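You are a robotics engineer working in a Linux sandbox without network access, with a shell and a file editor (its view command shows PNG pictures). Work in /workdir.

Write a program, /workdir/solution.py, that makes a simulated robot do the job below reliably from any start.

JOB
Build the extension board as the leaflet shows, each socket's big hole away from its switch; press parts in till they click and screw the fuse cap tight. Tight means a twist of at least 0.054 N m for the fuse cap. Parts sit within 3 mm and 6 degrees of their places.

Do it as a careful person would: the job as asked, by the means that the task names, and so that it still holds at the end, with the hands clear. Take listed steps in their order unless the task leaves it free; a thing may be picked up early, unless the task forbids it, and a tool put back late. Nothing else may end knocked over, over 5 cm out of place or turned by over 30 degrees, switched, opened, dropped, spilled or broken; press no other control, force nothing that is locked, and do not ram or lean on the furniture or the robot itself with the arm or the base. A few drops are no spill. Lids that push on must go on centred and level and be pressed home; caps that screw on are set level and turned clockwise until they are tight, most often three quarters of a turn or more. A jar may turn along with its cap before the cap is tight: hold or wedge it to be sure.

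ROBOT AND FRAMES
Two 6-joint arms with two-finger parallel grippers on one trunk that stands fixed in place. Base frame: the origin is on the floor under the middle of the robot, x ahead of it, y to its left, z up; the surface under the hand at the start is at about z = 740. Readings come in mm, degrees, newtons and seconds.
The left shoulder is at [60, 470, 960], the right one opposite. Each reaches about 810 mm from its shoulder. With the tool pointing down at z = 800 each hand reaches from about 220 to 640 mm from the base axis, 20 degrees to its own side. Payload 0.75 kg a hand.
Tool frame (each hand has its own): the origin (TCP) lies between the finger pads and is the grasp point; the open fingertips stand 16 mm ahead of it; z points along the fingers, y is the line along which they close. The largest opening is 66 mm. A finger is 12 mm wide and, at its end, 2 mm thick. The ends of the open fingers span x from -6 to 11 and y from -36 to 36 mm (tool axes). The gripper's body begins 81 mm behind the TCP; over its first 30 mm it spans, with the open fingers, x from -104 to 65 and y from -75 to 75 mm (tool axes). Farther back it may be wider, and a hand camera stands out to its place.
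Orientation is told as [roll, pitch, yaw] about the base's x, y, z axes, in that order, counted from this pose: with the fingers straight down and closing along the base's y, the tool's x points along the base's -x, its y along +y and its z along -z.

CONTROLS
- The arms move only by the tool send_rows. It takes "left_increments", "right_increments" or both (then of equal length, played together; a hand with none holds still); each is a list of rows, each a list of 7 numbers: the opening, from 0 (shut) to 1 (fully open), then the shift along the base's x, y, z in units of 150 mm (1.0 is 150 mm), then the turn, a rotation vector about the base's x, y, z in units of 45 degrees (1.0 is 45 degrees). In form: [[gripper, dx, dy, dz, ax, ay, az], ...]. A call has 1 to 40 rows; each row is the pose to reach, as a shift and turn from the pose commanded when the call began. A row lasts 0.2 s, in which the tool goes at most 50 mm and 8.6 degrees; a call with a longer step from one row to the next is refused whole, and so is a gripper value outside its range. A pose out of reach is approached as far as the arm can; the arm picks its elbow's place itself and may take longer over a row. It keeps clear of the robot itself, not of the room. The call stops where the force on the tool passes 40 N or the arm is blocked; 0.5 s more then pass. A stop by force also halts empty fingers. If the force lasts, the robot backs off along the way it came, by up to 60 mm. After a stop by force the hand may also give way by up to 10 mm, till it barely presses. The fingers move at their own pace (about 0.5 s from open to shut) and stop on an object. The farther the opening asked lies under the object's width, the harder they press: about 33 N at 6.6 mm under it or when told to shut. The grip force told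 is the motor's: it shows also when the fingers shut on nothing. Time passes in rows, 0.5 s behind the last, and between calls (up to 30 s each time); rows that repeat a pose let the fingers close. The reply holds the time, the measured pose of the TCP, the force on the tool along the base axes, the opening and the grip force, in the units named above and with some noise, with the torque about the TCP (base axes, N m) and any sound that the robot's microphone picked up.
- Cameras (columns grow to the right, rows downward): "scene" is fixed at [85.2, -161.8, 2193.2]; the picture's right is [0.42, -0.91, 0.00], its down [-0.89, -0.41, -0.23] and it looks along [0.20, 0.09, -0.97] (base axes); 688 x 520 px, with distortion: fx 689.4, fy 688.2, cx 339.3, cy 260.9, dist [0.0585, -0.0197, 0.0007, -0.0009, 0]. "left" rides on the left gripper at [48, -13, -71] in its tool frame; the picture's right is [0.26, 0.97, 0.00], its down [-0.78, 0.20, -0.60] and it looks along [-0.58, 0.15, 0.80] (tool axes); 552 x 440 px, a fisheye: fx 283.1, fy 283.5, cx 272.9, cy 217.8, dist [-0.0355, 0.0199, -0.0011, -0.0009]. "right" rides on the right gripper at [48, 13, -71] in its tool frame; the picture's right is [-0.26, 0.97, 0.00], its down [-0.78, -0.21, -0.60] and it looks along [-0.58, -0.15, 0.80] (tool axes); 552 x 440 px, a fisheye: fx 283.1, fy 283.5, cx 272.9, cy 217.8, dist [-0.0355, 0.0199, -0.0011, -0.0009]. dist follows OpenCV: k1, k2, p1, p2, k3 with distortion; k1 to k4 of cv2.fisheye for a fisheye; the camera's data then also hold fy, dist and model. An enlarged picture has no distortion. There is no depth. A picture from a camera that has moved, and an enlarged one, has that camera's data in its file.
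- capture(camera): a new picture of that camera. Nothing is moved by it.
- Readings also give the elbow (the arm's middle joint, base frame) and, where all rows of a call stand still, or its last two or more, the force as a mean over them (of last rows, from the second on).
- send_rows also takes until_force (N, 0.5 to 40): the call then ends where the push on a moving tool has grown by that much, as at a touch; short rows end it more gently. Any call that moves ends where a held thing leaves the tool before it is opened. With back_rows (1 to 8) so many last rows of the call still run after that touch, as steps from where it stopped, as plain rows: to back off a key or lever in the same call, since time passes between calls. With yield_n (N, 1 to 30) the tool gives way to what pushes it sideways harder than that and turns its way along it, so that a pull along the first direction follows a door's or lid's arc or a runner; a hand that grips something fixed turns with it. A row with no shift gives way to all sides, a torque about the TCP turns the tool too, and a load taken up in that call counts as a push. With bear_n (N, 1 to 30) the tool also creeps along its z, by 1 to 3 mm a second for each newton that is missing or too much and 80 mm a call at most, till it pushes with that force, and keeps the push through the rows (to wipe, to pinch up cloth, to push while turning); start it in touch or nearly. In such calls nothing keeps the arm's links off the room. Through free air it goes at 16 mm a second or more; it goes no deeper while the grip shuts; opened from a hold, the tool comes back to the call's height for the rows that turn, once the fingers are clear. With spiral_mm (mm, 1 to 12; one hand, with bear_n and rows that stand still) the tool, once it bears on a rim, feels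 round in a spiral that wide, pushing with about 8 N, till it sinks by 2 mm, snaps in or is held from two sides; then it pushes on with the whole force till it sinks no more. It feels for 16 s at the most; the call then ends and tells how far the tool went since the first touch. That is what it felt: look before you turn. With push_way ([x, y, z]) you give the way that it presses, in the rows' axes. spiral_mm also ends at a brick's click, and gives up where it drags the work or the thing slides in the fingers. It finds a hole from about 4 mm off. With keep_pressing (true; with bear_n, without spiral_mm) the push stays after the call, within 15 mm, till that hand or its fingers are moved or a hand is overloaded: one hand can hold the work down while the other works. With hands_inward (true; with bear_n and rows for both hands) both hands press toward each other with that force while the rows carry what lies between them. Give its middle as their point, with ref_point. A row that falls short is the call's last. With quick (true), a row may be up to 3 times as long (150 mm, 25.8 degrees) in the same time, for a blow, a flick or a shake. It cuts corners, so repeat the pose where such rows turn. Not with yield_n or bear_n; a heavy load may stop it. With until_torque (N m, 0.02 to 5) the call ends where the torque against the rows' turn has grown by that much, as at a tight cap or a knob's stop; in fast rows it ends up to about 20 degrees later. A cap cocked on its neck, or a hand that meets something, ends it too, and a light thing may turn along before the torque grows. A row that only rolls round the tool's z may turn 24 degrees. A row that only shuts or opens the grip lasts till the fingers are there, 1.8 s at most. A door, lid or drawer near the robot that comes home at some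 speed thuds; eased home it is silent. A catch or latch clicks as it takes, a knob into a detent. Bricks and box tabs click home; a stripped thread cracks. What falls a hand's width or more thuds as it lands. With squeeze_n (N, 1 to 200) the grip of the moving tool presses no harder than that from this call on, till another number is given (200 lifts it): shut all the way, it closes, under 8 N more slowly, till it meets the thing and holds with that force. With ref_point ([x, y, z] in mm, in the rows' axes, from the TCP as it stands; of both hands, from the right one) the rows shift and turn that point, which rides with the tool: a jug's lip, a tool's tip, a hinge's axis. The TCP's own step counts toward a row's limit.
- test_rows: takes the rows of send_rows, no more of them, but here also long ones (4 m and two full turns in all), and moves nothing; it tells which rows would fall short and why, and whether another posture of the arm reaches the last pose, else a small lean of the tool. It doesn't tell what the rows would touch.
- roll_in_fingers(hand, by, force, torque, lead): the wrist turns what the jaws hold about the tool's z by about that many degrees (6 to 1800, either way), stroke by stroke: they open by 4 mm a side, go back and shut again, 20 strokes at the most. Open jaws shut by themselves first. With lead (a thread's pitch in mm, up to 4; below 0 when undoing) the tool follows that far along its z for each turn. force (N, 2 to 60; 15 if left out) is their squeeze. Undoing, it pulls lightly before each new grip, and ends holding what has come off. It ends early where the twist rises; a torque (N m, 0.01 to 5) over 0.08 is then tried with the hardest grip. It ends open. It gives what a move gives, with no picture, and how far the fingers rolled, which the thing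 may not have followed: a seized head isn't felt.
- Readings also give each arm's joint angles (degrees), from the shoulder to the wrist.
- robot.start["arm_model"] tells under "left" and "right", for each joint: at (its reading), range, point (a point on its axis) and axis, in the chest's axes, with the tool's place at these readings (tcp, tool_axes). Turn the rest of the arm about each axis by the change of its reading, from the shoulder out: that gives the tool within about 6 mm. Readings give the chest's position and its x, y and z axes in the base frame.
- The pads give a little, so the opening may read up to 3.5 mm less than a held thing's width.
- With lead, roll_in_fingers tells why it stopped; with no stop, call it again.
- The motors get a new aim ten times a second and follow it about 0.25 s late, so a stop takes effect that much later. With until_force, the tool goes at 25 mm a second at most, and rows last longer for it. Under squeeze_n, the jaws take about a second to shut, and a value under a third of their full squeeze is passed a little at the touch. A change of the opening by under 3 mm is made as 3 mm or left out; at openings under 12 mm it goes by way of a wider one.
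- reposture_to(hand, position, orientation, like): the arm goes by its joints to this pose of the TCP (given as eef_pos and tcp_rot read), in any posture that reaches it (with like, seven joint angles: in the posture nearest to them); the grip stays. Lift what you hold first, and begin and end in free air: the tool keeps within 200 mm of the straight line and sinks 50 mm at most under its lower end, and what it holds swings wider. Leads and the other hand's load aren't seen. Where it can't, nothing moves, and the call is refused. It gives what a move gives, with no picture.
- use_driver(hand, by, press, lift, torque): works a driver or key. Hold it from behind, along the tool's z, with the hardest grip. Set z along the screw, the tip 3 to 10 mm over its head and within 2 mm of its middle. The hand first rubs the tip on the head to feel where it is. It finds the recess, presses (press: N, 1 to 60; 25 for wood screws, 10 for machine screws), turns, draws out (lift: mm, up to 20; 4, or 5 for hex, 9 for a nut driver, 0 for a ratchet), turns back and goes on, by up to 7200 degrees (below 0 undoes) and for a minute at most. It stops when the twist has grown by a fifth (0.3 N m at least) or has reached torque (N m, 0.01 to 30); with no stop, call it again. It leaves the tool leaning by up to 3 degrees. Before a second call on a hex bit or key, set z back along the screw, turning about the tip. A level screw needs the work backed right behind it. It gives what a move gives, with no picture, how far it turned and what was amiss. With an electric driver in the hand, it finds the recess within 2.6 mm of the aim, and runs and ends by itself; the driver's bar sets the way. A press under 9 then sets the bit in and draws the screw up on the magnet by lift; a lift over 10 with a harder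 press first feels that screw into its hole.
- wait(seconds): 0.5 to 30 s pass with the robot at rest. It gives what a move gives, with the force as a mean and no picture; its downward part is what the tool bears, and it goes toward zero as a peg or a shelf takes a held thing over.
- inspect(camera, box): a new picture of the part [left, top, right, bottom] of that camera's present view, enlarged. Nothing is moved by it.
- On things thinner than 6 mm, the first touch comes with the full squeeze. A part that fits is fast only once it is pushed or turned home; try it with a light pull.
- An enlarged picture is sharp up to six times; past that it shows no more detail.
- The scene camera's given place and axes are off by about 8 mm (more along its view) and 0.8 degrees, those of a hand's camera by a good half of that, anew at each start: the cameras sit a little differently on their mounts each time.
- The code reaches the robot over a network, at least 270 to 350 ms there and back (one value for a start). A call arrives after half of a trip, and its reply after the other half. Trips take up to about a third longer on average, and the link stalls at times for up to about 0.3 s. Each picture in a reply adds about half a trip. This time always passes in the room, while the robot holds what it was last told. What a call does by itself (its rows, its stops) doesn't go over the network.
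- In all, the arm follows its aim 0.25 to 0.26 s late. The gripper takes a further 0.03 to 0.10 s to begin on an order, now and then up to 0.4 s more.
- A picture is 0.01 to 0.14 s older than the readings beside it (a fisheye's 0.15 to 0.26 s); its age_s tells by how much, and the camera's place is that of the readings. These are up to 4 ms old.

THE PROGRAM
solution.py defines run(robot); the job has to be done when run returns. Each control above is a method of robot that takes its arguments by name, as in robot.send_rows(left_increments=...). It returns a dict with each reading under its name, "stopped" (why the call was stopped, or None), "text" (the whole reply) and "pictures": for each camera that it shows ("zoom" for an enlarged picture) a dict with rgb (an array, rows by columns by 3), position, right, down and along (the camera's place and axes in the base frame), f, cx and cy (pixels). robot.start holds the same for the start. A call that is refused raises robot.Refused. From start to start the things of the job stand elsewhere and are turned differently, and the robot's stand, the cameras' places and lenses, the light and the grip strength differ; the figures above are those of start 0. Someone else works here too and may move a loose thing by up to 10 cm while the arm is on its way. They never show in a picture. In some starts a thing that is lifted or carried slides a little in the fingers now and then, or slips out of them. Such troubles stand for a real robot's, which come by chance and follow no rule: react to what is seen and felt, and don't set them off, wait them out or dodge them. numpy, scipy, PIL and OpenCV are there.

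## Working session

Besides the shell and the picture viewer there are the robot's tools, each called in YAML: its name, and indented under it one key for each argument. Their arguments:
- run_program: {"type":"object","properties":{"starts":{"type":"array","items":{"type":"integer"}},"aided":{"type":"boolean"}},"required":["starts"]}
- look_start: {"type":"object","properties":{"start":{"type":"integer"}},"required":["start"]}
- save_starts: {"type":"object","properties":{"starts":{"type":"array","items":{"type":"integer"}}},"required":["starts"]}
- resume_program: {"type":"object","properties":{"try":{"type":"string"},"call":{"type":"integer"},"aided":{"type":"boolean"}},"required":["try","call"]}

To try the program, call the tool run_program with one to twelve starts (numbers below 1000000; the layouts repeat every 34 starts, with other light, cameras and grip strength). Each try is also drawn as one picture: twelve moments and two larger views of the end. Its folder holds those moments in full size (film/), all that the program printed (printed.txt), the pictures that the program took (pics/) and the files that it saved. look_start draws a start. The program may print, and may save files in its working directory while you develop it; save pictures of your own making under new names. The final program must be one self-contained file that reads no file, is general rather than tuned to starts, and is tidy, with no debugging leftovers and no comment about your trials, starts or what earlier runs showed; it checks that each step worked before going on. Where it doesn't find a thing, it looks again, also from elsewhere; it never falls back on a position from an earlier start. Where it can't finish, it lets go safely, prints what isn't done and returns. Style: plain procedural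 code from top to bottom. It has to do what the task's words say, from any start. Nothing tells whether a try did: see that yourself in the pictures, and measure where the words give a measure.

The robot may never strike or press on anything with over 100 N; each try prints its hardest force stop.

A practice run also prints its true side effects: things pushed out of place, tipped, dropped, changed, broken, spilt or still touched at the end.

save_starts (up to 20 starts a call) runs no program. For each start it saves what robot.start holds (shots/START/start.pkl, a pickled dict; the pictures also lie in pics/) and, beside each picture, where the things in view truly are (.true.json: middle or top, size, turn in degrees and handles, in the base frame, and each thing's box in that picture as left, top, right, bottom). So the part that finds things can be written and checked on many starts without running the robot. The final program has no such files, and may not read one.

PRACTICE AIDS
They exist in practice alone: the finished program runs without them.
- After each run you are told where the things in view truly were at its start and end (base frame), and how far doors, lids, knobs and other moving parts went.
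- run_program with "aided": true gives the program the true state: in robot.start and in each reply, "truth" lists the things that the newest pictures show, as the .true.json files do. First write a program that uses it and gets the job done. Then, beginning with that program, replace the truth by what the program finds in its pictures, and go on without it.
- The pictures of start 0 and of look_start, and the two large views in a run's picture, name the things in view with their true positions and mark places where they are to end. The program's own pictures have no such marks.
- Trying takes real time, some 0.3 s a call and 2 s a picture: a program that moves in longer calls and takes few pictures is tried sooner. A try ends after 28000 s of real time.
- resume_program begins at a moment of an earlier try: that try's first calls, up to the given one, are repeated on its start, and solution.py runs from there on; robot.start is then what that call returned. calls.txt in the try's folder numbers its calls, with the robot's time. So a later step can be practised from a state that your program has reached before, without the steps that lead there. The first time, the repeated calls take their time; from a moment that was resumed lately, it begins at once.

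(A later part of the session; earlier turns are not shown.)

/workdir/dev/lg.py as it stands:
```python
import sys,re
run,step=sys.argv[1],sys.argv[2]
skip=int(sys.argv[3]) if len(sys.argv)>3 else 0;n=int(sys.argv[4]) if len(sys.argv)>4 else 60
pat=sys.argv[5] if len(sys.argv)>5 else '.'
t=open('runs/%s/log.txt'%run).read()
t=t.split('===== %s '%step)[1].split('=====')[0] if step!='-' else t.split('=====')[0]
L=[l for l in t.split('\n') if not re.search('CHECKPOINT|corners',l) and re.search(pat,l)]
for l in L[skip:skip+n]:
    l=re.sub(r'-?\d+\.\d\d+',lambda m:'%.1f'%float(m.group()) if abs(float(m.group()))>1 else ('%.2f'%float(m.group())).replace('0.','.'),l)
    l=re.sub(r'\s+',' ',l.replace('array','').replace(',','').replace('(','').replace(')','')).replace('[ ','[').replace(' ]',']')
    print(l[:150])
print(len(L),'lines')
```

```bash
cd /workdir && grep -h "out of reach" runs/05[1-4]*/log.txt | sed -E 's/.*row [0-9]+: //; s/[0-9.]+/N/g' | sort | uniq -c; grep -c "out of reach" runs/05[1-4]*/log.txt | tr '\n' ' '; echo; python3 dev/lg.py 054_start26 17 0 60 | cut -c1-150 | tail -32; python3 dev/lg.py 054_start13 18 0 60 'plan|in\?|Setb|seat|turn|ROBOT|cap' | cut -c1-150 | head -24; cat src/85_screwing.py
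```

```text
      1 joint N at its end (N is at the shoulder); short by N mm and N degrees)
      5 the arm would meet the other arm; short by N mm and N degrees)
runs/051_start16/log.txt:1 runs/051_start20/log.txt:0 runs/051_start3/log.txt:0 runs/051_start7/log.txt:0 runs/053_start20/log.txt:0 runs/053_start7/log.txt:0 runs/054_start13/log.txt:0 runs/054_start16/log.txt:0 runs/054_start2/log.txt:0 runs/054_start23/log.txt:5 runs/054_start26/log.txt:0 runs/054_start28/log.txt:0 runs/054_start6/log.txt:0 runs/054_start7/log.txt:0 
[828] stage [.37 .02 4.9 .23 .16 -.26] [4.6 -3.3 -2.3] 
[829] stage [-.25 -0.6 13.3 0.2 .37 -.42] [0.8 -0.3 3.6] 
[831] in hand fuse [.67 .72 .68] [-.06 0.4 .04 .15 -.89 .22] #196
[831] board .82 [-.32 -.23 -.02 -.16 -0.1 -.08] #197
[831] in? 6.4 [-.69 .06 6.3 -.23 .72 -.41] 
[831] TRIES fuse 1 
[834] board .82 [.61 .08 -.07 -.05 .15 -.04] #198
[834] seat fuse [.82 .83] [[-.08 .32 3.6 -.99 1.8 .03] [-4.2 -1.1 20.0 -6.8 18.1 -.45]] #199
[836] board .87 [-.01 -.06 -.34 .04 -.23 -0.1] #200
[840] press 8 [.77 .58 .62 .02 -.08 .08] [0.4 -1. 12.7] 
[843] board .86 [-.11 -0.2 .24 .05 .01 .13] #201
[843] seat fuse [.85 .73] [[.01 .26 3.6 -.38 1.5 .17] [-0.3 .29 20.1 -2.2 12.8 -20.9]] #202
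[845] board .83 [-0.4 .11 -.01 -.01 -.02 -.09] #203
[848] press 8 [-.07 2.8 -.02 .12 -.08 .09] [1.1 -0.1 10.3] 
[851] board .83 [.38 .09 .31 .02 .04 .07] #204
[851] seat fuse [.87 0.7] [[.04 .19 2.0 -.52 .86 .02] [.13 .49 20.1 .24 12.4 -6.6]] #205
Setback: the fuse doesn't go home.
[862] board .88 [-.17 .08 -.13 0.1 -.16 .05] #206
[865] press 8 [-.29 1.7 .11 .12 -.07 .19] [1.5 -1.1 11.7] 
[868] board .88 [-.12 -.19 .19 .01 .08 -.08] #207
[868] seat fuse [.85 .73] [[.02 .22 2.5 -0.4 1.0 0.1] [-.11 .44 20. -.25 12.8 -6.9]] #208
[870] board .82 [-.11 -.02 -.23 -.02 -0.1 .05] #209
[873] press 8 [-.28 1.8 .26 .02 -.09 -.11] [1.4 -0.9 11.3] 
[876] board .87 [.17 -.02 -.02 -0. .25 -.05] #210
[876] seat fuse [.87 .65] [[.03 .21 2.4 -.37 .95 .13] [-.67 -0. 20.1 -1.2 14. -9.1]] #211
Setback: the fuse doesn't go home.
[887] board .82 [-.08 .16 .12 .07 -.05 0.] #212
[891] press 8 [.64 -.01 .07 -.19 .01 .18] [2.8 -1.5 15.5] 
[894] board .88 [-.05 .04 .28 .05 -.03 -.08] #213
[894] seat fuse [.84 0.7] [[.02 .24 1.8 -.46 .66 .08] [-.36 .28 19.9 .71 13.3 6.1]] #214
[894] 
45 lines
cap 
[1175] plan cap right False 4.0 22.3 32 [343.7 -336.0 740.] [245.9 21.8 740.] tilts [5 5] 
[1178] look cap 0.9 [-2.7 -2.2 .14 -.38 -.24 3.9] #242
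[1183] in hand cap [.45 .76 .71] [-0.6 -0. -.45 -.22 -.63 -.03] #243
[1185] in hand cap [.73 .75 0.7] [-.51 -.29 -.44 -.07 -0.6 .03] #244
[1189] plan cap left True 0.0 22.3 32 [245.9 21.8 740.] [408.8 182.6 798.2] tilts [0 0] 
[1192] look cap 0.8 [-1.8 -.65 .06 .27 .51 -7.1] #245
[1197] in hand cap [.81 .81 .73] [.03 -.04 -.04 .32 .96 .01] #246
[1199] in hand cap [.79 .71 .69] [.03 -.04 -.04 .32 .96 .01] #247
[1201] in hand cap [.72 .67 .67] [.03 -.04 -.04 .32 .96 .01] #249
[1211] in hand cap [.41 .57 0.6] [.71 -.17 -2.9 .01 .37 0.2] #251
[1211] in? 5.1 [.09 .43 5.0 .63 .26 -.56] 
[1211] TRIES cap 1 
[1221] seat cap [.44 .63] [[.46 -.38 -5.0 .17 3.0 0.2] [-1.3 -0.7 7.6 20.1 6.6 5.7]] #254
Setback: the cap lies outside its place.
[1234] look cap .65 [.71 -1.0 -.01 -1.0 -4.8 -9.1] #255
[1234] plan cap left False 4.3 22.3 32 [410.1 183.8 799.6] [246.0 37.6 740.] tilts [11 15] 
[1236] look cap .76 [-0. .13 .01 -2.0 -3.3 5.0] #256
[1241] in hand cap [.49 0.7 .63] [-.34 -0. .54 .35 -2.0 .02] #257
[1243] in hand cap [.89 .83 .75] [-.34 -0. .54 .35 -2.0 .02] #258
[1247] plan cap left True 0.0 22.3 32 [246.0 37.6 740.] [410.1 183.4 797.5] tilts [0 0] 
[1249] look cap .82 [-1.6 -.61 -.13 .15 .31 0.9] #259
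[1254] in hand cap [.77 .83 .79] [.31 .01 .18 .12 1.0 .08] #260
[1256] in hand cap [.65 .68 .65] [-.03 .01 -.25 .22 -.57 .07] #261
# ---------------------------------------------------------------- screwing the cap on
# The wrist turns it stroke by stroke with a light grip, which slips before the thread could strip.

PITCH, TWIST, CAP_GRIP = 2.0, 0.08, 23.0


def clear_turn(world, arm, q):
    """The widest range of the last joint in which the hand's body keeps clear of everything."""
    angles = np.arange(-156.0, 157, 4)
    path = np.c_[np.tile(q[:5], (len(angles), 1)), angles]
    gaps = clearances(relief(world)[2:], true_pose(arm, path), BODY_POINTS)[0]
    blocked = np.r_[-1, np.flatnonzero((gaps < 5) | near_stand(arm, path, BODY_POINTS)), len(angles)]
    widest = np.diff(blocked).argmax()
    if np.diff(blocked)[widest] < 10:
        raise Setback("the hand has no room to turn the cap")
    return angles[blocked[widest] + 1], angles[blocked[widest + 1] - 1]


def turn_cap(world, arm, last):
    """One clockwise stroke up to this angle of the last joint; True if the growing twist ended it."""
    set_grip(world, arm, 0, squeeze_n=10)
    angles = np.arange(0, last - arm["target"][5], 8)[1:]
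    if not len(angles):
        return False
    path = joints_for(arm, raised(true_pose(arm, arm["target"]), -PITCH * angles / 360))
    path[:, 5] += angles
    reply = follow(world, arm, path, pressing=True, until_torque=TWIST)
    trace("stroke", angles[-1], arm["joints"][5], twist_to(true_pose(arm, path[-1]), tool_pose(arm))[:3], reply[arm["hand"] + "_moment"], arm["force"], arm["opening"])
    return "torque" in (reply["stopped"] or "")


def screw_tight(world, cap):
    """Goes on till the cap is right down and has twice stopped the wrist."""
    def grip_pose(R):
        return pose(R, apply(cap["pose"], (0, 0, cap["height"] + CAP_GRIP)))

    def upright(arm):
        return np.r_[joints_for(arm, raised(grip_pose(DOWN), 30))[:5], 0]

    arm, stops = min(world["arms"].values(), key=lambda arm: (leeway(upright(arm)) < 2, is_parked(arm))), 0
    park(world, but=arm)
    for _ in range(12):
        q = upright(arm)
        q[5], last = clear_turn(world, arm, joints_for(arm, grip_pose(DOWN)))
        arm["grip"] = 40
        travel(world, arm, q)
        look_at_seat(world, arm, cap)
        if stops >= 2 and cap["height"] < 1.5:
            return
        T = grip_pose(true_pose(arm, q)[:3, :3])
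        arrive(world, arm, raised(T, 8), np.array([(0, 0, 9)]), 0.8)
        glide(world, arm, T, 3)
        stops = stops + 1 if turn_cap(world, arm, last) else 0
        set_grip(world, arm, 40)
        rise(world, arm, 30)
    raise Setback("the cap doesn't get tight")
```

```bash
cd /workdir && sed -n 1,40p src/00_base.py | cut -c1-160; grep -n "^def " src/00_base.py src/10_shapes.py | cut -c1-140; grep -n "propped\|proven" src/*.py | cut -c1-170
```

```text
"""Builds the extension board with two arms.

Every part is found by fitting a small solid model to enlarged pictures. The scene camera
gives the map of the table; the hand cameras guide each grasp and each insertion.
Lengths are in mm, angles in degrees, and poses are 4 x 4 matrices in the base frame.
"""
import itertools

import cv2
import numpy as np
from scipy.linalg import block_diag
from scipy.spatial.transform import Rotation

cv2.setNumThreads(1)

DEG = np.pi / 180
TABLE = 740.0
HANDS = ("left", "right")
UP = np.array([0.0, 0.0, 1.0])


class Setback(Exception):
    """Something didn't go as planned: the hands are cleared and the table is looked over afresh."""


# ---------------------------------------------------------------- poses

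def rot(vector):
    """Rotation matrix of a rotation vector in degrees."""
    return cv2.Rodrigues(np.asarray(vector, float) * DEG)[0]


def rotvec(R):
    return Rotation.from_matrix(R).as_rotvec() / DEG


def turn(axis, angle):
    """Rotation about one axis. Like the functions below it, it also takes whole arrays."""
    angle = np.asarray(angle) * DEG
    R = np.zeros((*angle.shape, 3, 3))
src/00_base.py:28:def rot(vector):
src/00_base.py:33:def rotvec(R):
src/00_base.py:37:def turn(axis, angle):
src/00_base.py:49:def rx(angle):
src/00_base.py:53:def ry(angle):
src/00_base.py:57:def rz(angle):
src/00_base.py:61:def pose(R=np.eye(3), p=(0, 0, 0)):
src/00_base.py:67:def at(x, y, z, yaw=0.0):
src/00_base.py:71:def inv(T):
src/00_base.py:76:def apply(T, points):
src/00_base.py:80:def shifted(T, shift):
src/00_base.py:84:def raised(T, height):
src/00_base.py:88:def nudged(T, twist):
src/00_base.py:93:def twist_to(A, B):
src/00_base.py:98:def norm(vector):
src/00_base.py:102:def angle_between(a, b):
src/00_base.py:106:def wrap(angle):
src/00_base.py:110:def heading(vector):
src/00_base.py:115:def lever(offset):
src/00_base.py:122:def spread(shift, turn):
src/10_shapes.py:13:def rectangle(length, width, x=0.0, y=0.0, radius=0.0):
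src/10_shapes.py:22:def circle(diameter, x=0.0, y=0.0):
src/10_shapes.py:27:def level(outline, z):
src/10_shapes.py:31:def patch(outline, z, colour):
src/10_shapes.py:36:def walls(low, high, colour):
src/10_shapes.py:46:def prism(outline, bottom, top, colour, holes=()):
src/10_shapes.py:55:def lathe(profile, x=0.0, y=0.0):
src/10_shapes.py:67:def placed(faces, T):
src/10_shapes.py:71:def solid(faces):
src/65_planning.py:129:    total, target, final = start + end + extra + 20 * (kind in ROUND and thing.get("propped", 0)), ends, True
src/70_surveying.py:85:        thing.update(pose=seen, doubted=False, proven=thing["state"] == "gone", state="loose")
src/75_handling.py:25:    tilt = swing if thing.get("propped") else 0.6
src/75_handling.py:38:    return fit["pose"] if fit and fit["score"] > enough - 0.15 * thing.get("proven", 0) else None
src/75_handling.py:76:    thing.update(state="held", block=None, propped=False, proven=False)
src/75_handling.py:133:    things = [thing for thing in things if thing.get("propped")] or things
src/80_inserting.py:235:        thing.update(state="gone", pose=raised(thing["pose"], guide), propped=True)
src/80_inserting.py:240:        thing.update(state="loose", pose=T, propped=True)
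```

```bash
cd /workdir && wc -l src/*.py && cat build.sh && cat src/00_base.py src/55_moving.py
```

```text
   126 src/00_base.py
    88 src/10_shapes.py
   100 src/15_parts.py
   260 src/20_vision.py
   141 src/30_arms.py
   105 src/40_looking.py
   224 src/45_finding.py
    95 src/50_clearance.py
   182 src/55_moving.py
    70 src/60_calibrating.py
   183 src/65_planning.py
   124 src/70_surveying.py
   163 src/75_handling.py
   292 src/80_inserting.py
    58 src/85_screwing.py
    98 src/90_main.py
  2309 total
#!/bin/bash
cd /workdir; cat src/[0-9]*.py dev/tracing.py "$@" > solution.py; python3 -m py_compile solution.py
"""Builds the extension board with two arms.

Every part is found by fitting a small solid model to enlarged pictures. The scene camera
gives the map of the table; the hand cameras guide each grasp and each insertion.
Lengths are in mm, angles in degrees, and poses are 4 x 4 matrices in the base frame.
"""
import itertools

import cv2
import numpy as np
from scipy.linalg import block_diag
from scipy.spatial.transform import Rotation

cv2.setNumThreads(1)

DEG = np.pi / 180
TABLE = 740.0
HANDS = ("left", "right")
UP = np.array([0.0, 0.0, 1.0])


class Setback(Exception):
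    """Something didn't go as planned: the hands are cleared and the table is looked over afresh."""


# ---------------------------------------------------------------- poses

def rot(vector):
    """Rotation matrix of a rotation vector in degrees."""
    return cv2.Rodrigues(np.asarray(vector, float) * DEG)[0]


def rotvec(R):
    return Rotation.from_matrix(R).as_rotvec() / DEG


def turn(axis, angle):
    """Rotation about one axis. Like the functions below it, it also takes whole arrays."""
    angle = np.asarray(angle) * DEG
    R = np.zeros((*angle.shape, 3, 3))
    i, j = (axis + 1) % 3, (axis + 2) % 3
    R[..., axis, axis] = 1
    R[..., i, i] = R[..., j, j] = np.cos(angle)
    R[..., j, i] = np.sin(angle)
    R[..., i, j] = -R[..., j, i]
    return R


def rx(angle):
    return turn(0, angle)


def ry(angle):
    return turn(1, angle)


def rz(angle):
    return turn(2, angle)


def pose(R=np.eye(3), p=(0, 0, 0)):
    T = np.zeros((*np.broadcast_shapes(R.shape[:-2], np.shape(p)[:-1]), 4, 4))
    T[..., :3, :3], T[..., :3, 3], T[..., 3, 3] = R, p, 1
    return T


def at(x, y, z, yaw=0.0):
    return pose(rz(yaw), (x, y, z))


def inv(T):
    R = T[..., :3, :3].swapaxes(-1, -2)
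    return pose(R, -(R @ T[..., :3, 3:])[..., 0])


def apply(T, points):
    return np.asarray(points, float) @ T[..., :3, :3].swapaxes(-1, -2) + (T[:, None, :3, 3] if T.ndim > 2 else T[:3, 3])


def shifted(T, shift):
    return pose(T[..., :3, :3], T[..., :3, 3] + shift)


def raised(T, height):
    return shifted(T, np.multiply.outer(height, UP))


def nudged(T, twist):
    """T shifted by twist[:3] and turned about its own origin by twist[3:], in base axes."""
    return pose(rot(twist[3:]) @ T[:3, :3], T[:3, 3] + twist[:3])


def twist_to(A, B):
    """The twist that nudges A onto B."""
    return np.r_[B[:3, 3] - A[:3, 3], rotvec(B[:3, :3] @ A[:3, :3].T)]


def norm(vector):
    return float(np.linalg.norm(vector))


def angle_between(a, b):
    return np.arctan2(norm(np.cross(a, b)), np.dot(a, b)) / DEG


def wrap(angle):
    return (angle + 180) % 360 - 180


def heading(vector):
    vector = np.asarray(vector)
    return np.arctan2(vector[..., 1], vector[..., 0]) / DEG


def lever(offset):
    """Carries a twist about one point over to a point that lies at this offset from it."""
    L = np.eye(6)
    L[:3, 3:] = np.cross(np.eye(3), offset).T * DEG
    return L


def spread(shift, turn):
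    """Covariance of a pose from the standard deviations of its shift and its turn."""
    return np.diag(np.r_[np.broadcast_to(shift, 3), np.broadcast_to(turn, 3)] ** 2.0)


# ---------------------------------------------------------------- moving

PARKED = {hand: backward(hand, pose(rz(-side * 97) @ DOWN, (30, side * 235, 1010)))
          for hand, side in zip(HANDS, (1, -1))}
ASIDE = {hand: backward(hand, pose(rz(side * 20) @ DOWN, (330, side * 520, 1050))) for hand, side in zip(HANDS, (1, -1))}
HOVER = 50.0
MOST_BIAS = np.array([0.5, 0.6, 0.9, 1.0, 1.0, 1.0])


def follow(world, arm, path, extra=0.0, pressing=False, **options):
    """Takes the joints through a path, leading each by its friction; extra is added to the aims."""
    aims = []
    for q in path:
        arm["way"] = np.clip(arm["way"] + (q - arm["target"]) / 0.1, -1, 1)
        arm["target"] = q
        aims.append(q + lag(q, arm["way"]) + arm["bias"])
    reply = play(world, arm, np.array(aims) + extra, **options)
    if arm["held"] and (arm["opening"] < arm["held width"] / 2 or "left the tool" in reply["text"]):
        thing = arm["held"]
        thing["pose"], thing["state"], arm["held"] = held_pose(arm), "dropped", None
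        raise Setback(f"the {thing['kind']} has slipped out of the fingers")
    if reply["stopped"] and not pressing:
        raise Setback(f"the {arm['hand']} arm was stopped: {reply['stopped']}")
    return reply


def take_bearings(world, arm):
    """After a stop the commanded pose is only roughly known. This settles it; the hand must be in free air."""
    if arm["unsure"]:
        reposture(world, arm, np.clip(arm["joints"] + lag(arm["joints"], 0), LOWEST, HIGHEST))


def resample(arm, corners, step, ease=0):
    """Joint angles along a path with corners, about so many mm apart, the first and last steps shorter."""
    lengths = [0]
    for a, b in zip(corners, corners[1:]):
        tips = apply(true_pose(arm, np.linspace(a, b, 9)), np.zeros((1, 3)))[:, 0]
        turned = max(norm(twist_to(true_pose(arm, a), true_pose(arm, b))[3:]), 0.7 * np.abs(b - a).max())
        lengths.append(lengths[-1] + max(np.linalg.norm(np.diff(tips, axis=0), axis=1).sum(), 6 * turned, 0.01))
    count = int(np.ceil(lengths[-1] / step)) + ease
    speeds = np.minimum(np.minimum(np.arange(count) + 1, count - np.arange(count)), ease + 1)
    stations = np.cumsum(speeds) / speeds.sum() * lengths[-1]
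    return np.stack([np.interp(stations, lengths, column) for column in np.array(corners).T], 1)


def drawn_in(arm, q, up, inward):
    T = shifted(true_pose(arm, q), UP * up - rz(q[0])[:, 0] * inward)
    wanted = joints_for(arm, T)
    wanted[3:] = q[3:] + np.clip(wrap(wanted[3:] - q[3:]), -20, 20)
    return np.clip(wanted, LOWEST + 2, HIGHEST - 2)


def travel(world, arm, goal):
    """Goes to joint angles by the lowest way round that keeps well clear of everything."""
    take_bearings(world, arm)
    maps, points, start = relief(world), hand_points(arm), arm["target"]
    routes = []
    for up, inward in ((0, 0), (30, 0), (70, 20), (120, 50), (90, 120), (170, 140), (150, 230)):
        corners = [start, drawn_in(arm, start, up, inward), drawn_in(arm, goal, up, inward), goal]
        if inward > 40:
            corners[1:-1] = [drawn_in(arm, start, 40, 10), *corners[1:-1], drawn_in(arm, goal, 40, 10)]
        gaps = clearances(maps, true_pose(arm, resample(arm, corners, 8)), points)
        routes.append((np.sum(gaps[2] < 20) + 20 * np.sum(gaps[1] < 8), len(routes), corners))
        if routes[-1][0] == 0:
            break
    arm["bias"] = np.zeros(6)
    return follow(world, arm, resample(arm, min(routes)[2], 40, ease=2))


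def straight(arm, T, step):
    """Joint angles along the straight line to a pose, with short steps at both ends."""
    start = true_pose(arm, arm["target"])
    twist = twist_to(start, T)
    count = int(np.ceil(max(norm(twist[:3]), 6 * norm(twist[3:])) / step)) + 2
    shares = (1 - np.cos(np.arange(1, count + 1) / count * np.pi)) / 2
    return np.clip(joints_for(arm, np.array([nudged(start, twist * share) for share in shares])), LOWEST, HIGHEST)


def glide(world, arm, T, step=10.0, **options):
    return follow(world, arm, straight(arm, T, step), **options)


def relax(world, arm):
    """Aims where the joints are, so that the hand no longer strains against what it touches."""
    arm["target"], arm["way"] = arm["joints"], np.zeros(6)
    follow(world, arm, [arm["target"]], pressing=True)


def rise(world, arm, height=HOVER):
    T = raised(true_pose(arm, arm["target"]), height)
    if glide(world, arm, T, pressing=True)["stopped"]:
        glide(world, arm, T)
    take_bearings(world, arm)


def miss(arm, T, points):
    """How far these points of the tool lie to the side of where they would be at T."""
    return np.linalg.norm((apply(tool_pose(arm), points) - apply(T, points))[:, :2], axis=1).max()


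def arrive(world, arm, T, points, tolerance):
    """Comes down onto a pose, each joint moving as it will in the descent, and learns what is amiss."""
    q = joints_for(arm, T)
    run_up = joints_for(arm, raised(T, 8)) - q
    run_up = np.where(run_up < 0, -1, 1) * np.maximum(np.abs(run_up), 0.4)
    for _ in range(5):
        follow(world, arm, q + run_up * np.array([1, 1, 1, 0.75, 0.5, 0.3, 0.15, 0.05, 0])[:, None])
        if miss(arm, T, points) < tolerance and abs(tool_pose(arm)[2, 3] - T[2, 3]) < 2 * tolerance:
            return True
        arm["bias"] = np.clip(arm["bias"] + 0.8 * (q - arm["joints"]), -MOST_BIAS, MOST_BIAS)
        tolerance *= 1.15
    return False


def sink(world, arm, T, point):
    """Goes straight down till a point of the tool is as low as at T or is held up, and learns what is amiss."""
    for share in (0.75, 1, 1):
        aimed = true_pose(arm, arm["target"])
        left, allowed = (apply(P, point)[2] - apply(T, point)[2] for P in (tool_pose(arm), raised(aimed, 2.5)))
        step = min(left * share, allowed)
        if step < 0.6:
            break
        follow(world, arm, np.linspace(arm["target"], joints_for(arm, raised(aimed, -step)), int(step / 2) + 2)[1:])
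    q = joints_for(arm, T)
    arm["bias"], arm["target"] = arm["bias"] + arm["target"] - q, q


def set_grip(world, arm, opening, **options):
    arm["grip"] = float(np.clip(opening, 0, FULL_OPENING))
    return follow(world, arm, [arm["target"]] * 3, **options)


def is_parked(arm):
    return norm(arm["target"] - PARKED[arm["hand"]]) < 10


def park(world, but=None):
    for hand, arm in world["arms"].items():
        if arm is not but and not is_parked(arm):
            travel(world, arm, PARKED[hand])


ATTITUDES = np.array([rz(way) @ ry(tilt) @ rz(roll - way) @ DOWN for tilt in (0, 15, 30, 45, 60)
                      for way in range(0, 360 if tilt else 1, 20) for roll in range(0, 360, 20)])


def viewpoints(arm, maps, target, distance):
    """Joint angles from which the hand's camera sees a point past the fingers, and each one's line of sight."""
    eye = arm["camera"][:3, 3]
    sight = (np.array([0, 0, 90]) - eye) / norm((0, 0, 90) - eye)
    poses = pose(ATTITUDES, target - ATTITUDES @ (eye + sight * distance))
    q = joints_for(arm, poses)
    fine = np.flatnonzero(leeway(q) > 4)
    fine = fine[clearances(maps[2:], poses[fine], hand_points(arm))[0] > 25]
    return q[fine], ATTITUDES[fine] @ sight


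def share_in_sight(arm, tools, points):
    """For each pose of the tool, the share of these points that neither fingers nor held part hide from its camera."""
    lens = {"f": 100, "centre": np.array([130, 90]), "pose": arm["camera"]}
    hiding = [(solid(finger_faces(arm["opening"])), np.eye(4))]
    hiding += [(MODELS[arm["held"]["kind"]], arm["in hand"])] if arm["held"] else []
    free = np.pad(draw(lens, hiding, (0, 0, 260, 180))[1] == 0, 1)
    pixels = np.clip(project(lens, apply(inv(tools), points))[0] + 1, 0, (261, 181)).astype(int)
    return free[pixels[..., 1], pixels[..., 0]].mean(1)


def bring_camera(world, points, distance, sights=(-UP,)):
    """Brings an empty hand to where it sees these points, about along one of these lines; None if none can."""
    maps, choices = relief(world), []
    for arm in [arm for arm in world["arms"].values() if not arm["held"]]:
        for far in (distance, distance + 70):
            q, lines = viewpoints(arm, maps, np.mean(points, 0), far)
            costs = np.arccos(np.minimum((lines @ np.transpose(sights)).max(1), 1)) / DEG + (far - distance) / 4
            costs += 12 * is_parked(arm) - 60 * share_in_sight(arm, true_pose(arm, q), points)
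            choices += [(costs.min(), arm, q[costs.argmin()])] if len(q) else []
    if not choices:
        return None
    _, arm, q = min(choices, key=lambda choice: choice[0])
    park(world, but=arm)
    travel(world, arm, q)
    return arm
```

```bash
cd /workdir && cat src/45_finding.py src/70_surveying.py src/90_main.py
```

```text
# ---------------------------------------------------------------- finding things on the table

COUNTS = {kind: 4 if kind in ("socket", "switch") else 1 for kind in MODELS}
LEAFLET_WIDTH = 430
STANDING = ("loose", "seated")
ROUND = ("holder", "lamp", "fuse", "cap")
PLATES = ("frame", "cover")
LONG = (*RAIL_PLACES, *PLATES)
# How each kind can rest: (tilt, turn about its own axis before the tilt), the usual way first.
RESTS = {kind: [(0, 0)] for kind in MODELS} | {kind: [(0, 0), (81.6, 90)] for kind in RAIL_PLACES} | {
    "switch": [(82.9, 0), (0, 0), (81.1, 90), (180, 0)],
    "charger": [(82.9, 0), (0, 0), (81.1, 90), (180, 0)],
    "socket": [(0, 0), (180, 0), (76, 0), (76, 180), (81.1, 90), (81.1, -90)],
    "surge guard": [(0, 0), (90, 0), (90, 90)],
    "holder": [(90, 0), (0, 0)], "lamp": [(90, 0), (0, 0), (180, 0)], "fuse": [(90, 0)], "cap": [(0, 0), (90, 0)]}


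def bounds(kind):
    points = MODELS[kind]["points"]
    return points.min(0), points.max(0)


def middle(kind):
    return np.mean(bounds(kind), 0)


def resting(kind, rest):
    """The pose of a part that rests on z = 0, with its middle over the origin."""
    R = ry(rest[0]) @ rz(rest[1])
    lowest = 0 if kind == "frame" else (MODELS[kind]["points"] @ R[2]).min()
    return pose(R, (*-(R @ middle(kind))[:2], -lowest))


def centre_of(thing):
    return apply(thing["pose"], middle(thing["kind"]))


def tint(rgb):
    """How colours differ from the bare table's, in brightness and in hue."""
    return (np.sqrt(rgb / COLOURS["table"]) - 1).astype(np.float32) @ OPPONENT


def sharpened(contrast):
    """Weakens what has soft edges, as shadows have."""
    return contrast - 0.7 * cv2.GaussianBlur(contrast, (0, 0), 3, borderType=cv2.BORDER_CONSTANT)


def table_spot(view, pixel):
    eye = view["pose"][:3, 3]
    return eye[:2] - (pixel - view["centre"])[..., ::-1] * (eye[2] - TABLE) / view["f"]


def add_contrast(view):
    """Takes the light and the table's own colour out of a top view, and marks the table's top in it."""
    size = view["rgb"].shape[1::-1]
    small = cv2.resize(view["smooth"], None, fx=1 / 6, fy=1 / 6, interpolation=cv2.INTER_AREA) + 1
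    covered = cv2.resize(view["covered"] * 1.0, small.shape[1::-1], interpolation=cv2.INTER_AREA) > 0.99
    table = np.median(small[covered], 0)
    covered &= np.linalg.norm(tint(small / table * COLOURS["table"])[..., 1:], axis=2) < 0.1
    for tolerance in (0.3, 0.15, 0.1, 0.07):
        bare = (covered & (np.linalg.norm(tint(small / table * COLOURS["table"]), axis=2) < tolerance))[..., None]
        table = ((cv2.GaussianBlur(small * bare, (0, 0), 8) + 1e-3 * table)
                 / (cv2.GaussianBlur(np.float32(bare), (0, 0), 8)[..., None] + 1e-3))
    top = cv2.convexHull(cv2.findNonZero(cv2.morphologyEx(np.uint8(bare), cv2.MORPH_OPEN, np.ones((5, 5)))))
    view["on table"] = cv2.fillConvexPoly(np.zeros(size[::-1], np.uint8), top * 6 + 3, 1)
    view["contrast"] = tint(view["smooth"] / cv2.resize(table, size) * COLOURS["table"]) * view["covered"][..., None]
    return view


def template(view, model, T, border):
    """A part's expected contrast, the pixels that count (it and a border), and their window."""
    pixels = project(view, apply(T, model["points"]))[0]
    window = (*(pixels.min(0) - border - 1).astype(int), *(pixels.max(0) + border + 2).astype(int))
    _, faces, colours, _, _ = draw(view, [(model, T)], window)
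    mask = cv2.dilate(np.float32(faces > 0), cv2.getStructuringElement(cv2.MORPH_ELLIPSE, (2 * border + 1,) * 2))
    return cv2.GaussianBlur(tint(colours)[faces], (0, 0), 0.8) * mask[..., None], mask, window


def crop(image, window):
    x0, y0, x1, y1 = window
    return cv2.warpAffine(image, np.float32([[1, 0, -x0], [0, 1, -y0]]), (int(x1 - x0), int(y1 - y0)),
                          flags=cv2.INTER_NEAREST)


def likeness(view, model, T):
    """1 where the view shows just this part in this pose, 0 where it shows bare table."""
    expected, mask, window = template(view, model, T, 3)
    seen = crop(view["contrast"], window) * mask[..., None]
    expected *= np.maximum(crop(np.float32(view["covered"]), window), 0.5)[..., None]
    return 2 * np.sum(seen * expected) / (np.sum(seen ** 2) + np.sum(expected ** 2))


def candidates(view, model, rest, yaws):
    """Poses at which templates of a part in this resting pose match the view, the best first."""
    size = np.ptp(model["points"], axis=0)
    scale = 4 if size[1] > 100 else 3 if size[0] > 100 else 2
    contrast = sharpened(cv2.resize(view["contrast"], None, fx=1 / scale, fy=1 / scale, interpolation=cv2.INTER_AREA))
    coarse = {"f": view["f"] / scale, "centre": (view["centre"] + 0.5) / scale - 0.5, "pose": view["pose"]}
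    energy = (contrast ** 2).sum(2)
    allowed = cv2.resize(cv2.erode(view["on table"], np.ones((13, 13))), energy.shape[::-1],
                         interpolation=cv2.INTER_NEAREST)
    cell = int(coarse["f"] * min(8 / size[2], 0.5))
    found = []
    for v in range(0, energy.shape[0], cell):
        for u in range(0, energy.shape[1], cell):
            shape = np.array(energy[v:v + cell, u:u + cell].shape[::-1])
            if (energy * allowed)[max(v - 8, 0):v + cell + 8, max(u - 8, 0):u + cell + 8].max() < 0.05:
                continue
            spot = table_spot(coarse, (u, v) + shape // 2)
            scores = []
            for yaw in yaws:
                expected, mask, window = template(coarse, model, at(*spot, TABLE, yaw) @ rest, 2)
                expected = sharpened(expected) * mask[..., None]
                window = window + np.r_[-(shape // 2), shape - 1 - shape // 2]
                cross = cv2.matchTemplate(crop(contrast, window), expected, cv2.TM_CCORR)
                power = cv2.matchTemplate(crop(energy, window), mask, cv2.TM_CCORR)
                scores.append(2 * cross / (power + np.sum(expected ** 2)))
            best = np.max(scores, 0) * allowed[v:v + cell, u:u + cell]
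            for row, column in np.argwhere((best > 0.3) & (best == cv2.dilate(best, np.ones((9, 9))))):
                spot = table_spot(coarse, np.array([u + column, v + row]))
                yaw = yaws[np.argmax([score[row, column] for score in scores])]
                found.append((best[row, column], at(*spot, TABLE, yaw) @ rest))
    return [T for _, T in sorted(found, key=lambda match: -match[0])]


def lookalikes(kind, T):
    """This pose and those that look much like it."""
    if kind == "socket":
        return list(T @ pose(rz([0, 90, 180, 270])))
    if kind == "block":
        return list(T @ pose(rz([0, 180])))
    if kind in ("charger", "switch") and abs(T[2, 2]) < 0.7:
        pivot = pose(p=apply(T, (0, 0, 8 if kind == "charger" else 22)))
        return [T, pivot @ pose(rz(180)) @ inv(pivot) @ T]
    return [T]


def matches(view, kind, model, rest, count):
    """The best few places of a part in a view, fitted to the edges there: (merit, pose) for each."""
    size = np.ptp(model["points"], axis=0)
    yaws = np.arange(0, 180 if kind in (*RAIL_PLACES, "surge guard") and rest[0] == 0 else 360,
                     360 if kind in ROUND and rest[0] % 180 == 0 else 15 if size[0] < 100 else 3 if size[1] < 20 else 6)
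    tried = []
    for T in candidates(view, model, resting(kind, rest), yaws):
        if len(tried) < count and all(norm((T - other)[:3, 3]) > size[0] / 5 + 4 for other in tried):
            tried.append(T)
    fits = [refine(view, model, T, T, spread((5, 5, 2), (1, 1, 8)), reaches=(6, 3, 2))
            for rough in tried for T in lookalikes(kind, rough)]
    if size[0] > 100:
        fits += [locate(view, model, T, spread((3, 3, 1), (0.6, 0.6, 2)), reaches=(3, 2)) for T in tried]
    return [((likeness(view, model, fit["pose"]) + fit["score"]) / 2, fit["pose"]) for fit in fits if fit]


def settled(kind, T, eye):
    """The nearest pose in which a part rests on the table, along the line of sight."""
    rest = min((resting(kind, rest) for rest in RESTS[kind]), key=lambda rest: rest_error(kind, rest, T))
    centre, height = apply(T, middle(kind)), TABLE + apply(rest, middle(kind))[2]
    centre = eye + (centre - eye) * (height - eye[2]) / (centre[2] - eye[2])
    if kind in ROUND:
        yaw = heading(T[:3, 2]) if abs(rest[2, 2]) < 0.5 else 0
    else:
        yaw = heading((T[:3, :3] @ rest[:3, :3].T)[:, 0])
    return at(*centre[:2], TABLE, yaw) @ rest


def rest_error(kind, rest, T):
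    return abs(rest[2, 2] - T[2, 2]) if kind in ROUND else norm(rest[2, :3] - T[2, :3])


def cover_up(view, outline):
    """Blanks what is explained already, so that no other part is found in it."""
    hull = cv2.convexHull(np.rint(outline).astype(np.int32))
    cv2.fillConvexPoly(view["contrast"], hull, (0, 0, 0))
    cv2.polylines(view["contrast"], [hull], True, (0, 0, 0), 3)


def silhouette(view, thing):
    return project(view, apply(thing["pose"], MODELS[thing["kind"]]["points"]))[0]


def find_leaflet(view):
    """The middle of the leaflet's foot, with x pointing behind it: the nearest long edge with light behind."""
    light = cv2.blur(view["contrast"][..., 0], (5, 1))
    edge = np.float32(np.roll(light, 2, 0) - np.roll(light, -2, 0) > 0.06)
    lines = []
    for yaw in np.arange(-20, 20, 0.5):
        x, y = np.mgrid[540:820, -500:800]
        spots = apply(at(0, 0, TABLE, yaw), np.stack([x, y, 0 * x], -1))
        cover = cv2.blur(cv2.remap(edge, project(view, spots)[0].astype(np.float32), None, cv2.INTER_NEAREST),
                         (LEAFLET_WIDTH, 1), borderType=cv2.BORDER_CONSTANT)
        lines += [(cover[k].max(), at(0, 0, TABLE, yaw) @ at(x[k, 0], y[0, cover[k].argmax()], 0))
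                  for k in np.argsort(-cover.max(1))[:12]]
    best = max(cover for cover, _ in lines)
    if best < 0.5:
        raise Setback("the leaflet isn't to be seen")
    return min((foot for cover, foot in lines if cover > 0.92 * best), key=lambda foot: foot[0, 3])


def fence_off(world, view):
    """Nothing is looked for at the wall, nor on or behind the leaflet, which shows all the parts."""
    side = LEAFLET_WIDTH / 2
    leaflet = apply(world["leaflet"], [(x, y, z) for x, z in ((5, 0), (400, 0), (75, 140)) for y in (-side, side)])
    wall = box_corners((0, world["wall"] - 20, TABLE), (1000, world["wall"] + 500, TABLE))
    for outline in (leaflet, wall):
        cv2.fillConvexPoly(view["on table"], cv2.convexHull(np.rint(project(view, outline)[0]).astype(np.int32)), 0)


def find_things(view, wanted, rests=1):
    """Finds up to so many of each kind, in so many ways of resting. Large kinds could hide small ones."""
    found = []
    for kinds in (["shell"], ["cover", "frame", "block"], [*RAIL_PLACES, "socket"],
                  ["surge guard", "switch", "holder", "charger", "lamp", "cap"], ["fuse"]):
        ranked = [(merit, T, kind, likeness(view, MODELS[kind], T))
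                  for kind in kinds if wanted.get(kind) for rest in RESTS[kind][:rests]
                  for merit, T in matches(view, kind, MODELS[kind], rest, wanted[kind] + 11)]
        for merit, T, kind, whole in sorted(ranked, key=lambda match: -match[0]):
            lacking = sum(thing["kind"] == kind for thing in found) < wanted[kind]
            if lacking and merit > (0.55 if kind == "shell" else 0.6) and likeness(view, MODELS[kind], T) > whole - 0.1:
                found.append({"kind": kind, "pose": settled(kind, T, view["pose"][:3, 3]), "state": "loose",
                              "doubted": merit < 0.8, "merit": merit})
                cover_up(view, silhouette(view, found[-1]))
    return found


# ---------------------------------------------------------------- the map of the table
# A thing is loose, held, seated in the board, dropped, or gone from where the map had it.

WALL = 530
SEARCH_SPOTS = [(x, y, TABLE) for x in (310, 530) for y in (-340, -120, 100, 320, 520)]


def board_model(world, but=None):
    """The board as it is built so far. What lies under the frame is too dim to be of use."""
    seated = [thing for thing in world["things"] if thing["state"] == "seated" and thing is not but]
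    faces = FACES["shell"]
    if any(thing["kind"] == "frame" for thing in seated):
        faces = SHELL_WALL + patch(rectangle(260, 104), 20, "shade")
        seated = [thing for thing in seated if thing["place"][2, 3] > 20]
    return solid(faces + [face for thing in seated for face in placed(FACES[thing["kind"]], thing["place"])])


def move_board(world, T):
    world["board"]["pose"] = T
    for thing in world["things"]:
        if thing["state"] == "seated":
            thing["pose"] = T @ thing["place"]


def things_of(world, kind, states=("loose",)):
    return [thing for thing in world["things"] if thing["kind"] == kind and thing["state"] in states]


def missing(world):
    """How many of each kind the map lacks. The fuse is looked for only once it has left its block."""
    counts = {**COUNTS, "fuse": min(len(things_of(world, "fuse", ("dropped", "gone"))), 1)}
    counts = {kind: count - len(things_of(world, kind, (*STANDING, "held"))) for kind, count in counts.items()}
    return {kind: count for kind, count in counts.items() if count > 0}


def scene_view(world):
    return add_contrast(top_view(scene_tiles(world), WORK_LOW, WORK_HIGH))


def hand_view(world, spot):
    """Looks down on the table round a spot with a hand's camera; None if no hand can."""
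    arm = bring_camera(world, spot + frame_points(-110, 110, -110, 110, 0, 40), 300)
    if arm is None:
        return None
    picture = hand_picture(world, arm, frame_points(*(spot[[0, 0, 1, 1]] + (-180, 180, -180, 180)), TABLE, 40))
    hidden = draw(picture, [fingers(arm)], (0, 0, *picture["rgb"].shape[1::-1]))[1] > 0
    picture["rgb"] = picture["rgb"] * ~hidden[..., None]
    view = top_view([picture], spot[:2] - 180, spot[:2] + 180)
    view["covered"] &= cv2.erode(view["rgb"].max(2), np.ones((7, 7))) > 0
    return add_contrast(view)


def survey(world, view):
    """Makes the first map."""
    world["things"] = find_things(view, {"shell": 1, "cover": 1, "frame": 1, "block": 1})
    if not things_of(world, "shell"):
        raise Setback("the board's shell isn't to be seen")
    world["board"], world["leaflet"] = world["things"][0], find_leaflet(view)
    world["home"], world["wall"] = world["board"]["pose"], world["board"]["pose"][1, 3] + WALL
    fence_off(world, view)
    world["things"] += find_things(view, missing(world))
    points = np.vstack([surroundings(thing["kind"], thing["pose"], 0)[:, :2] for thing in world["things"]])
    outline = cv2.convexHull(np.rint(points - MAP_LOW)[:, ::-1].astype(np.int32))
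    world["table"] = cv2.fillConvexPoly(np.zeros(MAP_SIZE, np.uint8), outline, 1) > 0
    world["room"] = room_heights(world)


def find_board(world, view):
    """Finds the board anew, wherever it has got to."""
    model, T = board_model(world), world["board"]["pose"]
    fit = locate(view, model, T, spread((3, 3, 0.5), (0.2, 0.2, 1.5)), reaches=(3, 2))
    if not fit or fit["score"] < 0.55:
        merit, T = max(matches(view, "shell", model, (0, 0), 3), key=lambda match: match[0], default=(0, T))
        trace("board anew", merit, twist_to(world["board"]["pose"], T))
        if merit > 0.55:
            move_board(world, settled("shell", T, view["pose"][:3, 3]))


def is_there(world, thing):
    """True if a close look from above shows the thing. The map then has it as it is seen."""
    outline = surroundings(thing["kind"], thing["pose"], 0)
    arm = bring_camera(world, outline, 160 + np.ptp(outline, axis=0).max() / 3)
    seen = arm and look_at(world, arm, thing)
    if seen is not None:
        thing.update(pose=seen, doubted=False, proven=thing["state"] == "gone", state="loose")
    return seen is not None


def add_from(world, view):
    """Looks for what the map lacks in a view."""
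    fence_off(world, view)
    for thing in world["things"]:
        if thing["state"] in STANDING:
            cover_up(view, silhouette(view, thing))
    for _ in range(4):
        found = find_things(view, missing(world), None)
        if not found:
            return
        trace("found", missing(world), [(t["kind"], t["pose"][:2, 3].round(), round(t["merit"], 2)) for t in found], picture=view)
        world["things"] += [thing for thing in found if is_there(world, thing)]


def remap(world):
    """Brings the map up to date: with the scene camera, then with the hands' cameras."""
    park(world)
    view = scene_view(world)
    find_board(world, view)
    world["things"] = [thing for thing in world["things"] if thing["state"] != "loose" or not thing.get("block")]
    for thing in world["things"]:
        if thing["state"] == "gone" or thing["state"] == "loose" and thing is not world["board"] and (
                thing["doubted"] or likeness(view, MODELS[thing["kind"]], thing["pose"]) < 0.6):
            if not is_there(world, thing):
                thing["state"] = "gone"
    lost = [(*centre_of(thing)[:2], TABLE) for thing in world["things"] if thing["state"] in ("dropped", "gone")]
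    add_from(world, view)
    for spot in lost + SEARCH_SPOTS:
        if missing(world) and (view := hand_view(world, np.array(spot, float))):
            add_from(world, view)
    world["things"] = [thing for thing in world["things"] if thing["state"] in (*STANDING, "held")]
    if not things_of(world, "fuse", (*STANDING, "held")):
        world["things"] += [{"kind": "fuse", "pose": block["pose"] @ FUSE_IN_BLOCK, "state": "loose", "block": block}
                            for block in things_of(world, "block")]


# ---------------------------------------------------------------- the job

def get_ready(world):
    """Maps the table and calibrates both arms."""
    for postures in (PARKED, ASIDE):
        for hand, arm in world["arms"].items():
            reposture(world, arm, postures[hand])
        try:
            survey(world, scene_view(world))
            break
        except Setback as setback:
            print(f"Looking again: {setback}.")
    else:
        raise Setback("the board and the leaflet aren't to be found")
    trace([(t["kind"], round(t["merit"], 2)) for t in world["things"]])
    for arm in world["arms"].values():
        if not persist(world, calibrate, arm):
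            raise Setback(f"the {arm['hand']} arm can't be calibrated")
    world["room"] = room_heights(world)
    persist(world, remap)
    persist(world, bring_nearer)


def fit_part(world, kind, place):
    """Does one step of the leaflet, going on from wherever an earlier attempt has left it."""
    thing = next((thing for thing in things_of(world, kind, ["seated"])
                  if norm((thing["place"] - place)[:3, 3]) < 1), None)
    if thing is None:
        arm = next((arm for arm in world["arms"].values() if arm["held"]), None)
        if arm is None:
            move = fetch(world, kind, raised(world["board"]["pose"] @ place, release_height(kind)))
            arm = move["arm"]
            arm["place"] = pose((inv(world["board"]["pose"]) @ move["to"])[:3, :3], place[:3, 3])
        thing = insert(world, arm, arm["place"])
        if kind != "cap" and is_home(world, arm, thing):
            return
    if kind == "cap":
        return screw_tight(world, thing)
    for offset in (22, -30, 74) if kind in LONG else (0, 0):
        if thing["clicked"] or is_home(world, press_with_fingertips(world, thing, offset), thing):
            return
    raise Setback(f"the {kind} doesn't go home")


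def clear_hands(world, keep=()):
    """Lifts the hands off the work and puts down what they hold, but for these kinds."""
    for arm in world["arms"].values():
        if not arm["held"] and arm["grip"] == 0 and arm["opening"] > 3:
            set_grip(world, arm, arm["opening"] + 8)
        if tool_pose(arm)[2, 3] < TABLE + 110:
            rise(world, arm)
        if arm["held"] and arm["held"]["kind"] not in keep:
            put_aside(world, arm)


def persist(world, step, *arguments):
    """True once the step is done; after each setback the hands are cleared and the map is renewed."""
    for attempt in range(8):
        try:
            if attempt:
                clear_hands(world, keep=["fuse"])
                remap(world)
            step(world, *arguments)
            return True
        except (Setback, world["robot"].Refused) as setback:
            print(f"Setback: {setback}.")
    return False


def run(robot):
    robot = Counted(robot)
    world = {"robot": robot, "arms": {hand: new_arm(robot.start, hand) for hand in HANDS}, "moves": 0}
    TRACE["world"] = world
    take_readings(world, robot.start)
    try:
        get_ready(world)
    except (Setback, robot.Refused) as setback:
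        print(f"Nothing is done: {setback}.")
        return
    checkpoint(world, "cal")
    build(world, 0)


def build(world, first):
    for number, (kind, place) in list(enumerate(STEPS))[first:]:
        world["step"] = number
        trace("=====", number, kind)
        if not persist(world, fit_part, kind, place):
            print("Not done:", ", ".join(kind for kind, _ in STEPS[number:]) + ".")
            break
        checkpoint(world, "done%d" % number)
    else:
        print("The extension board is built and its fuse cap is tight.")
    try:
        clear_hands(world)
        park(world)
    except (Setback, world["robot"].Refused) as setback:
        print(f"The hands aren't parked: {setback}.")
```

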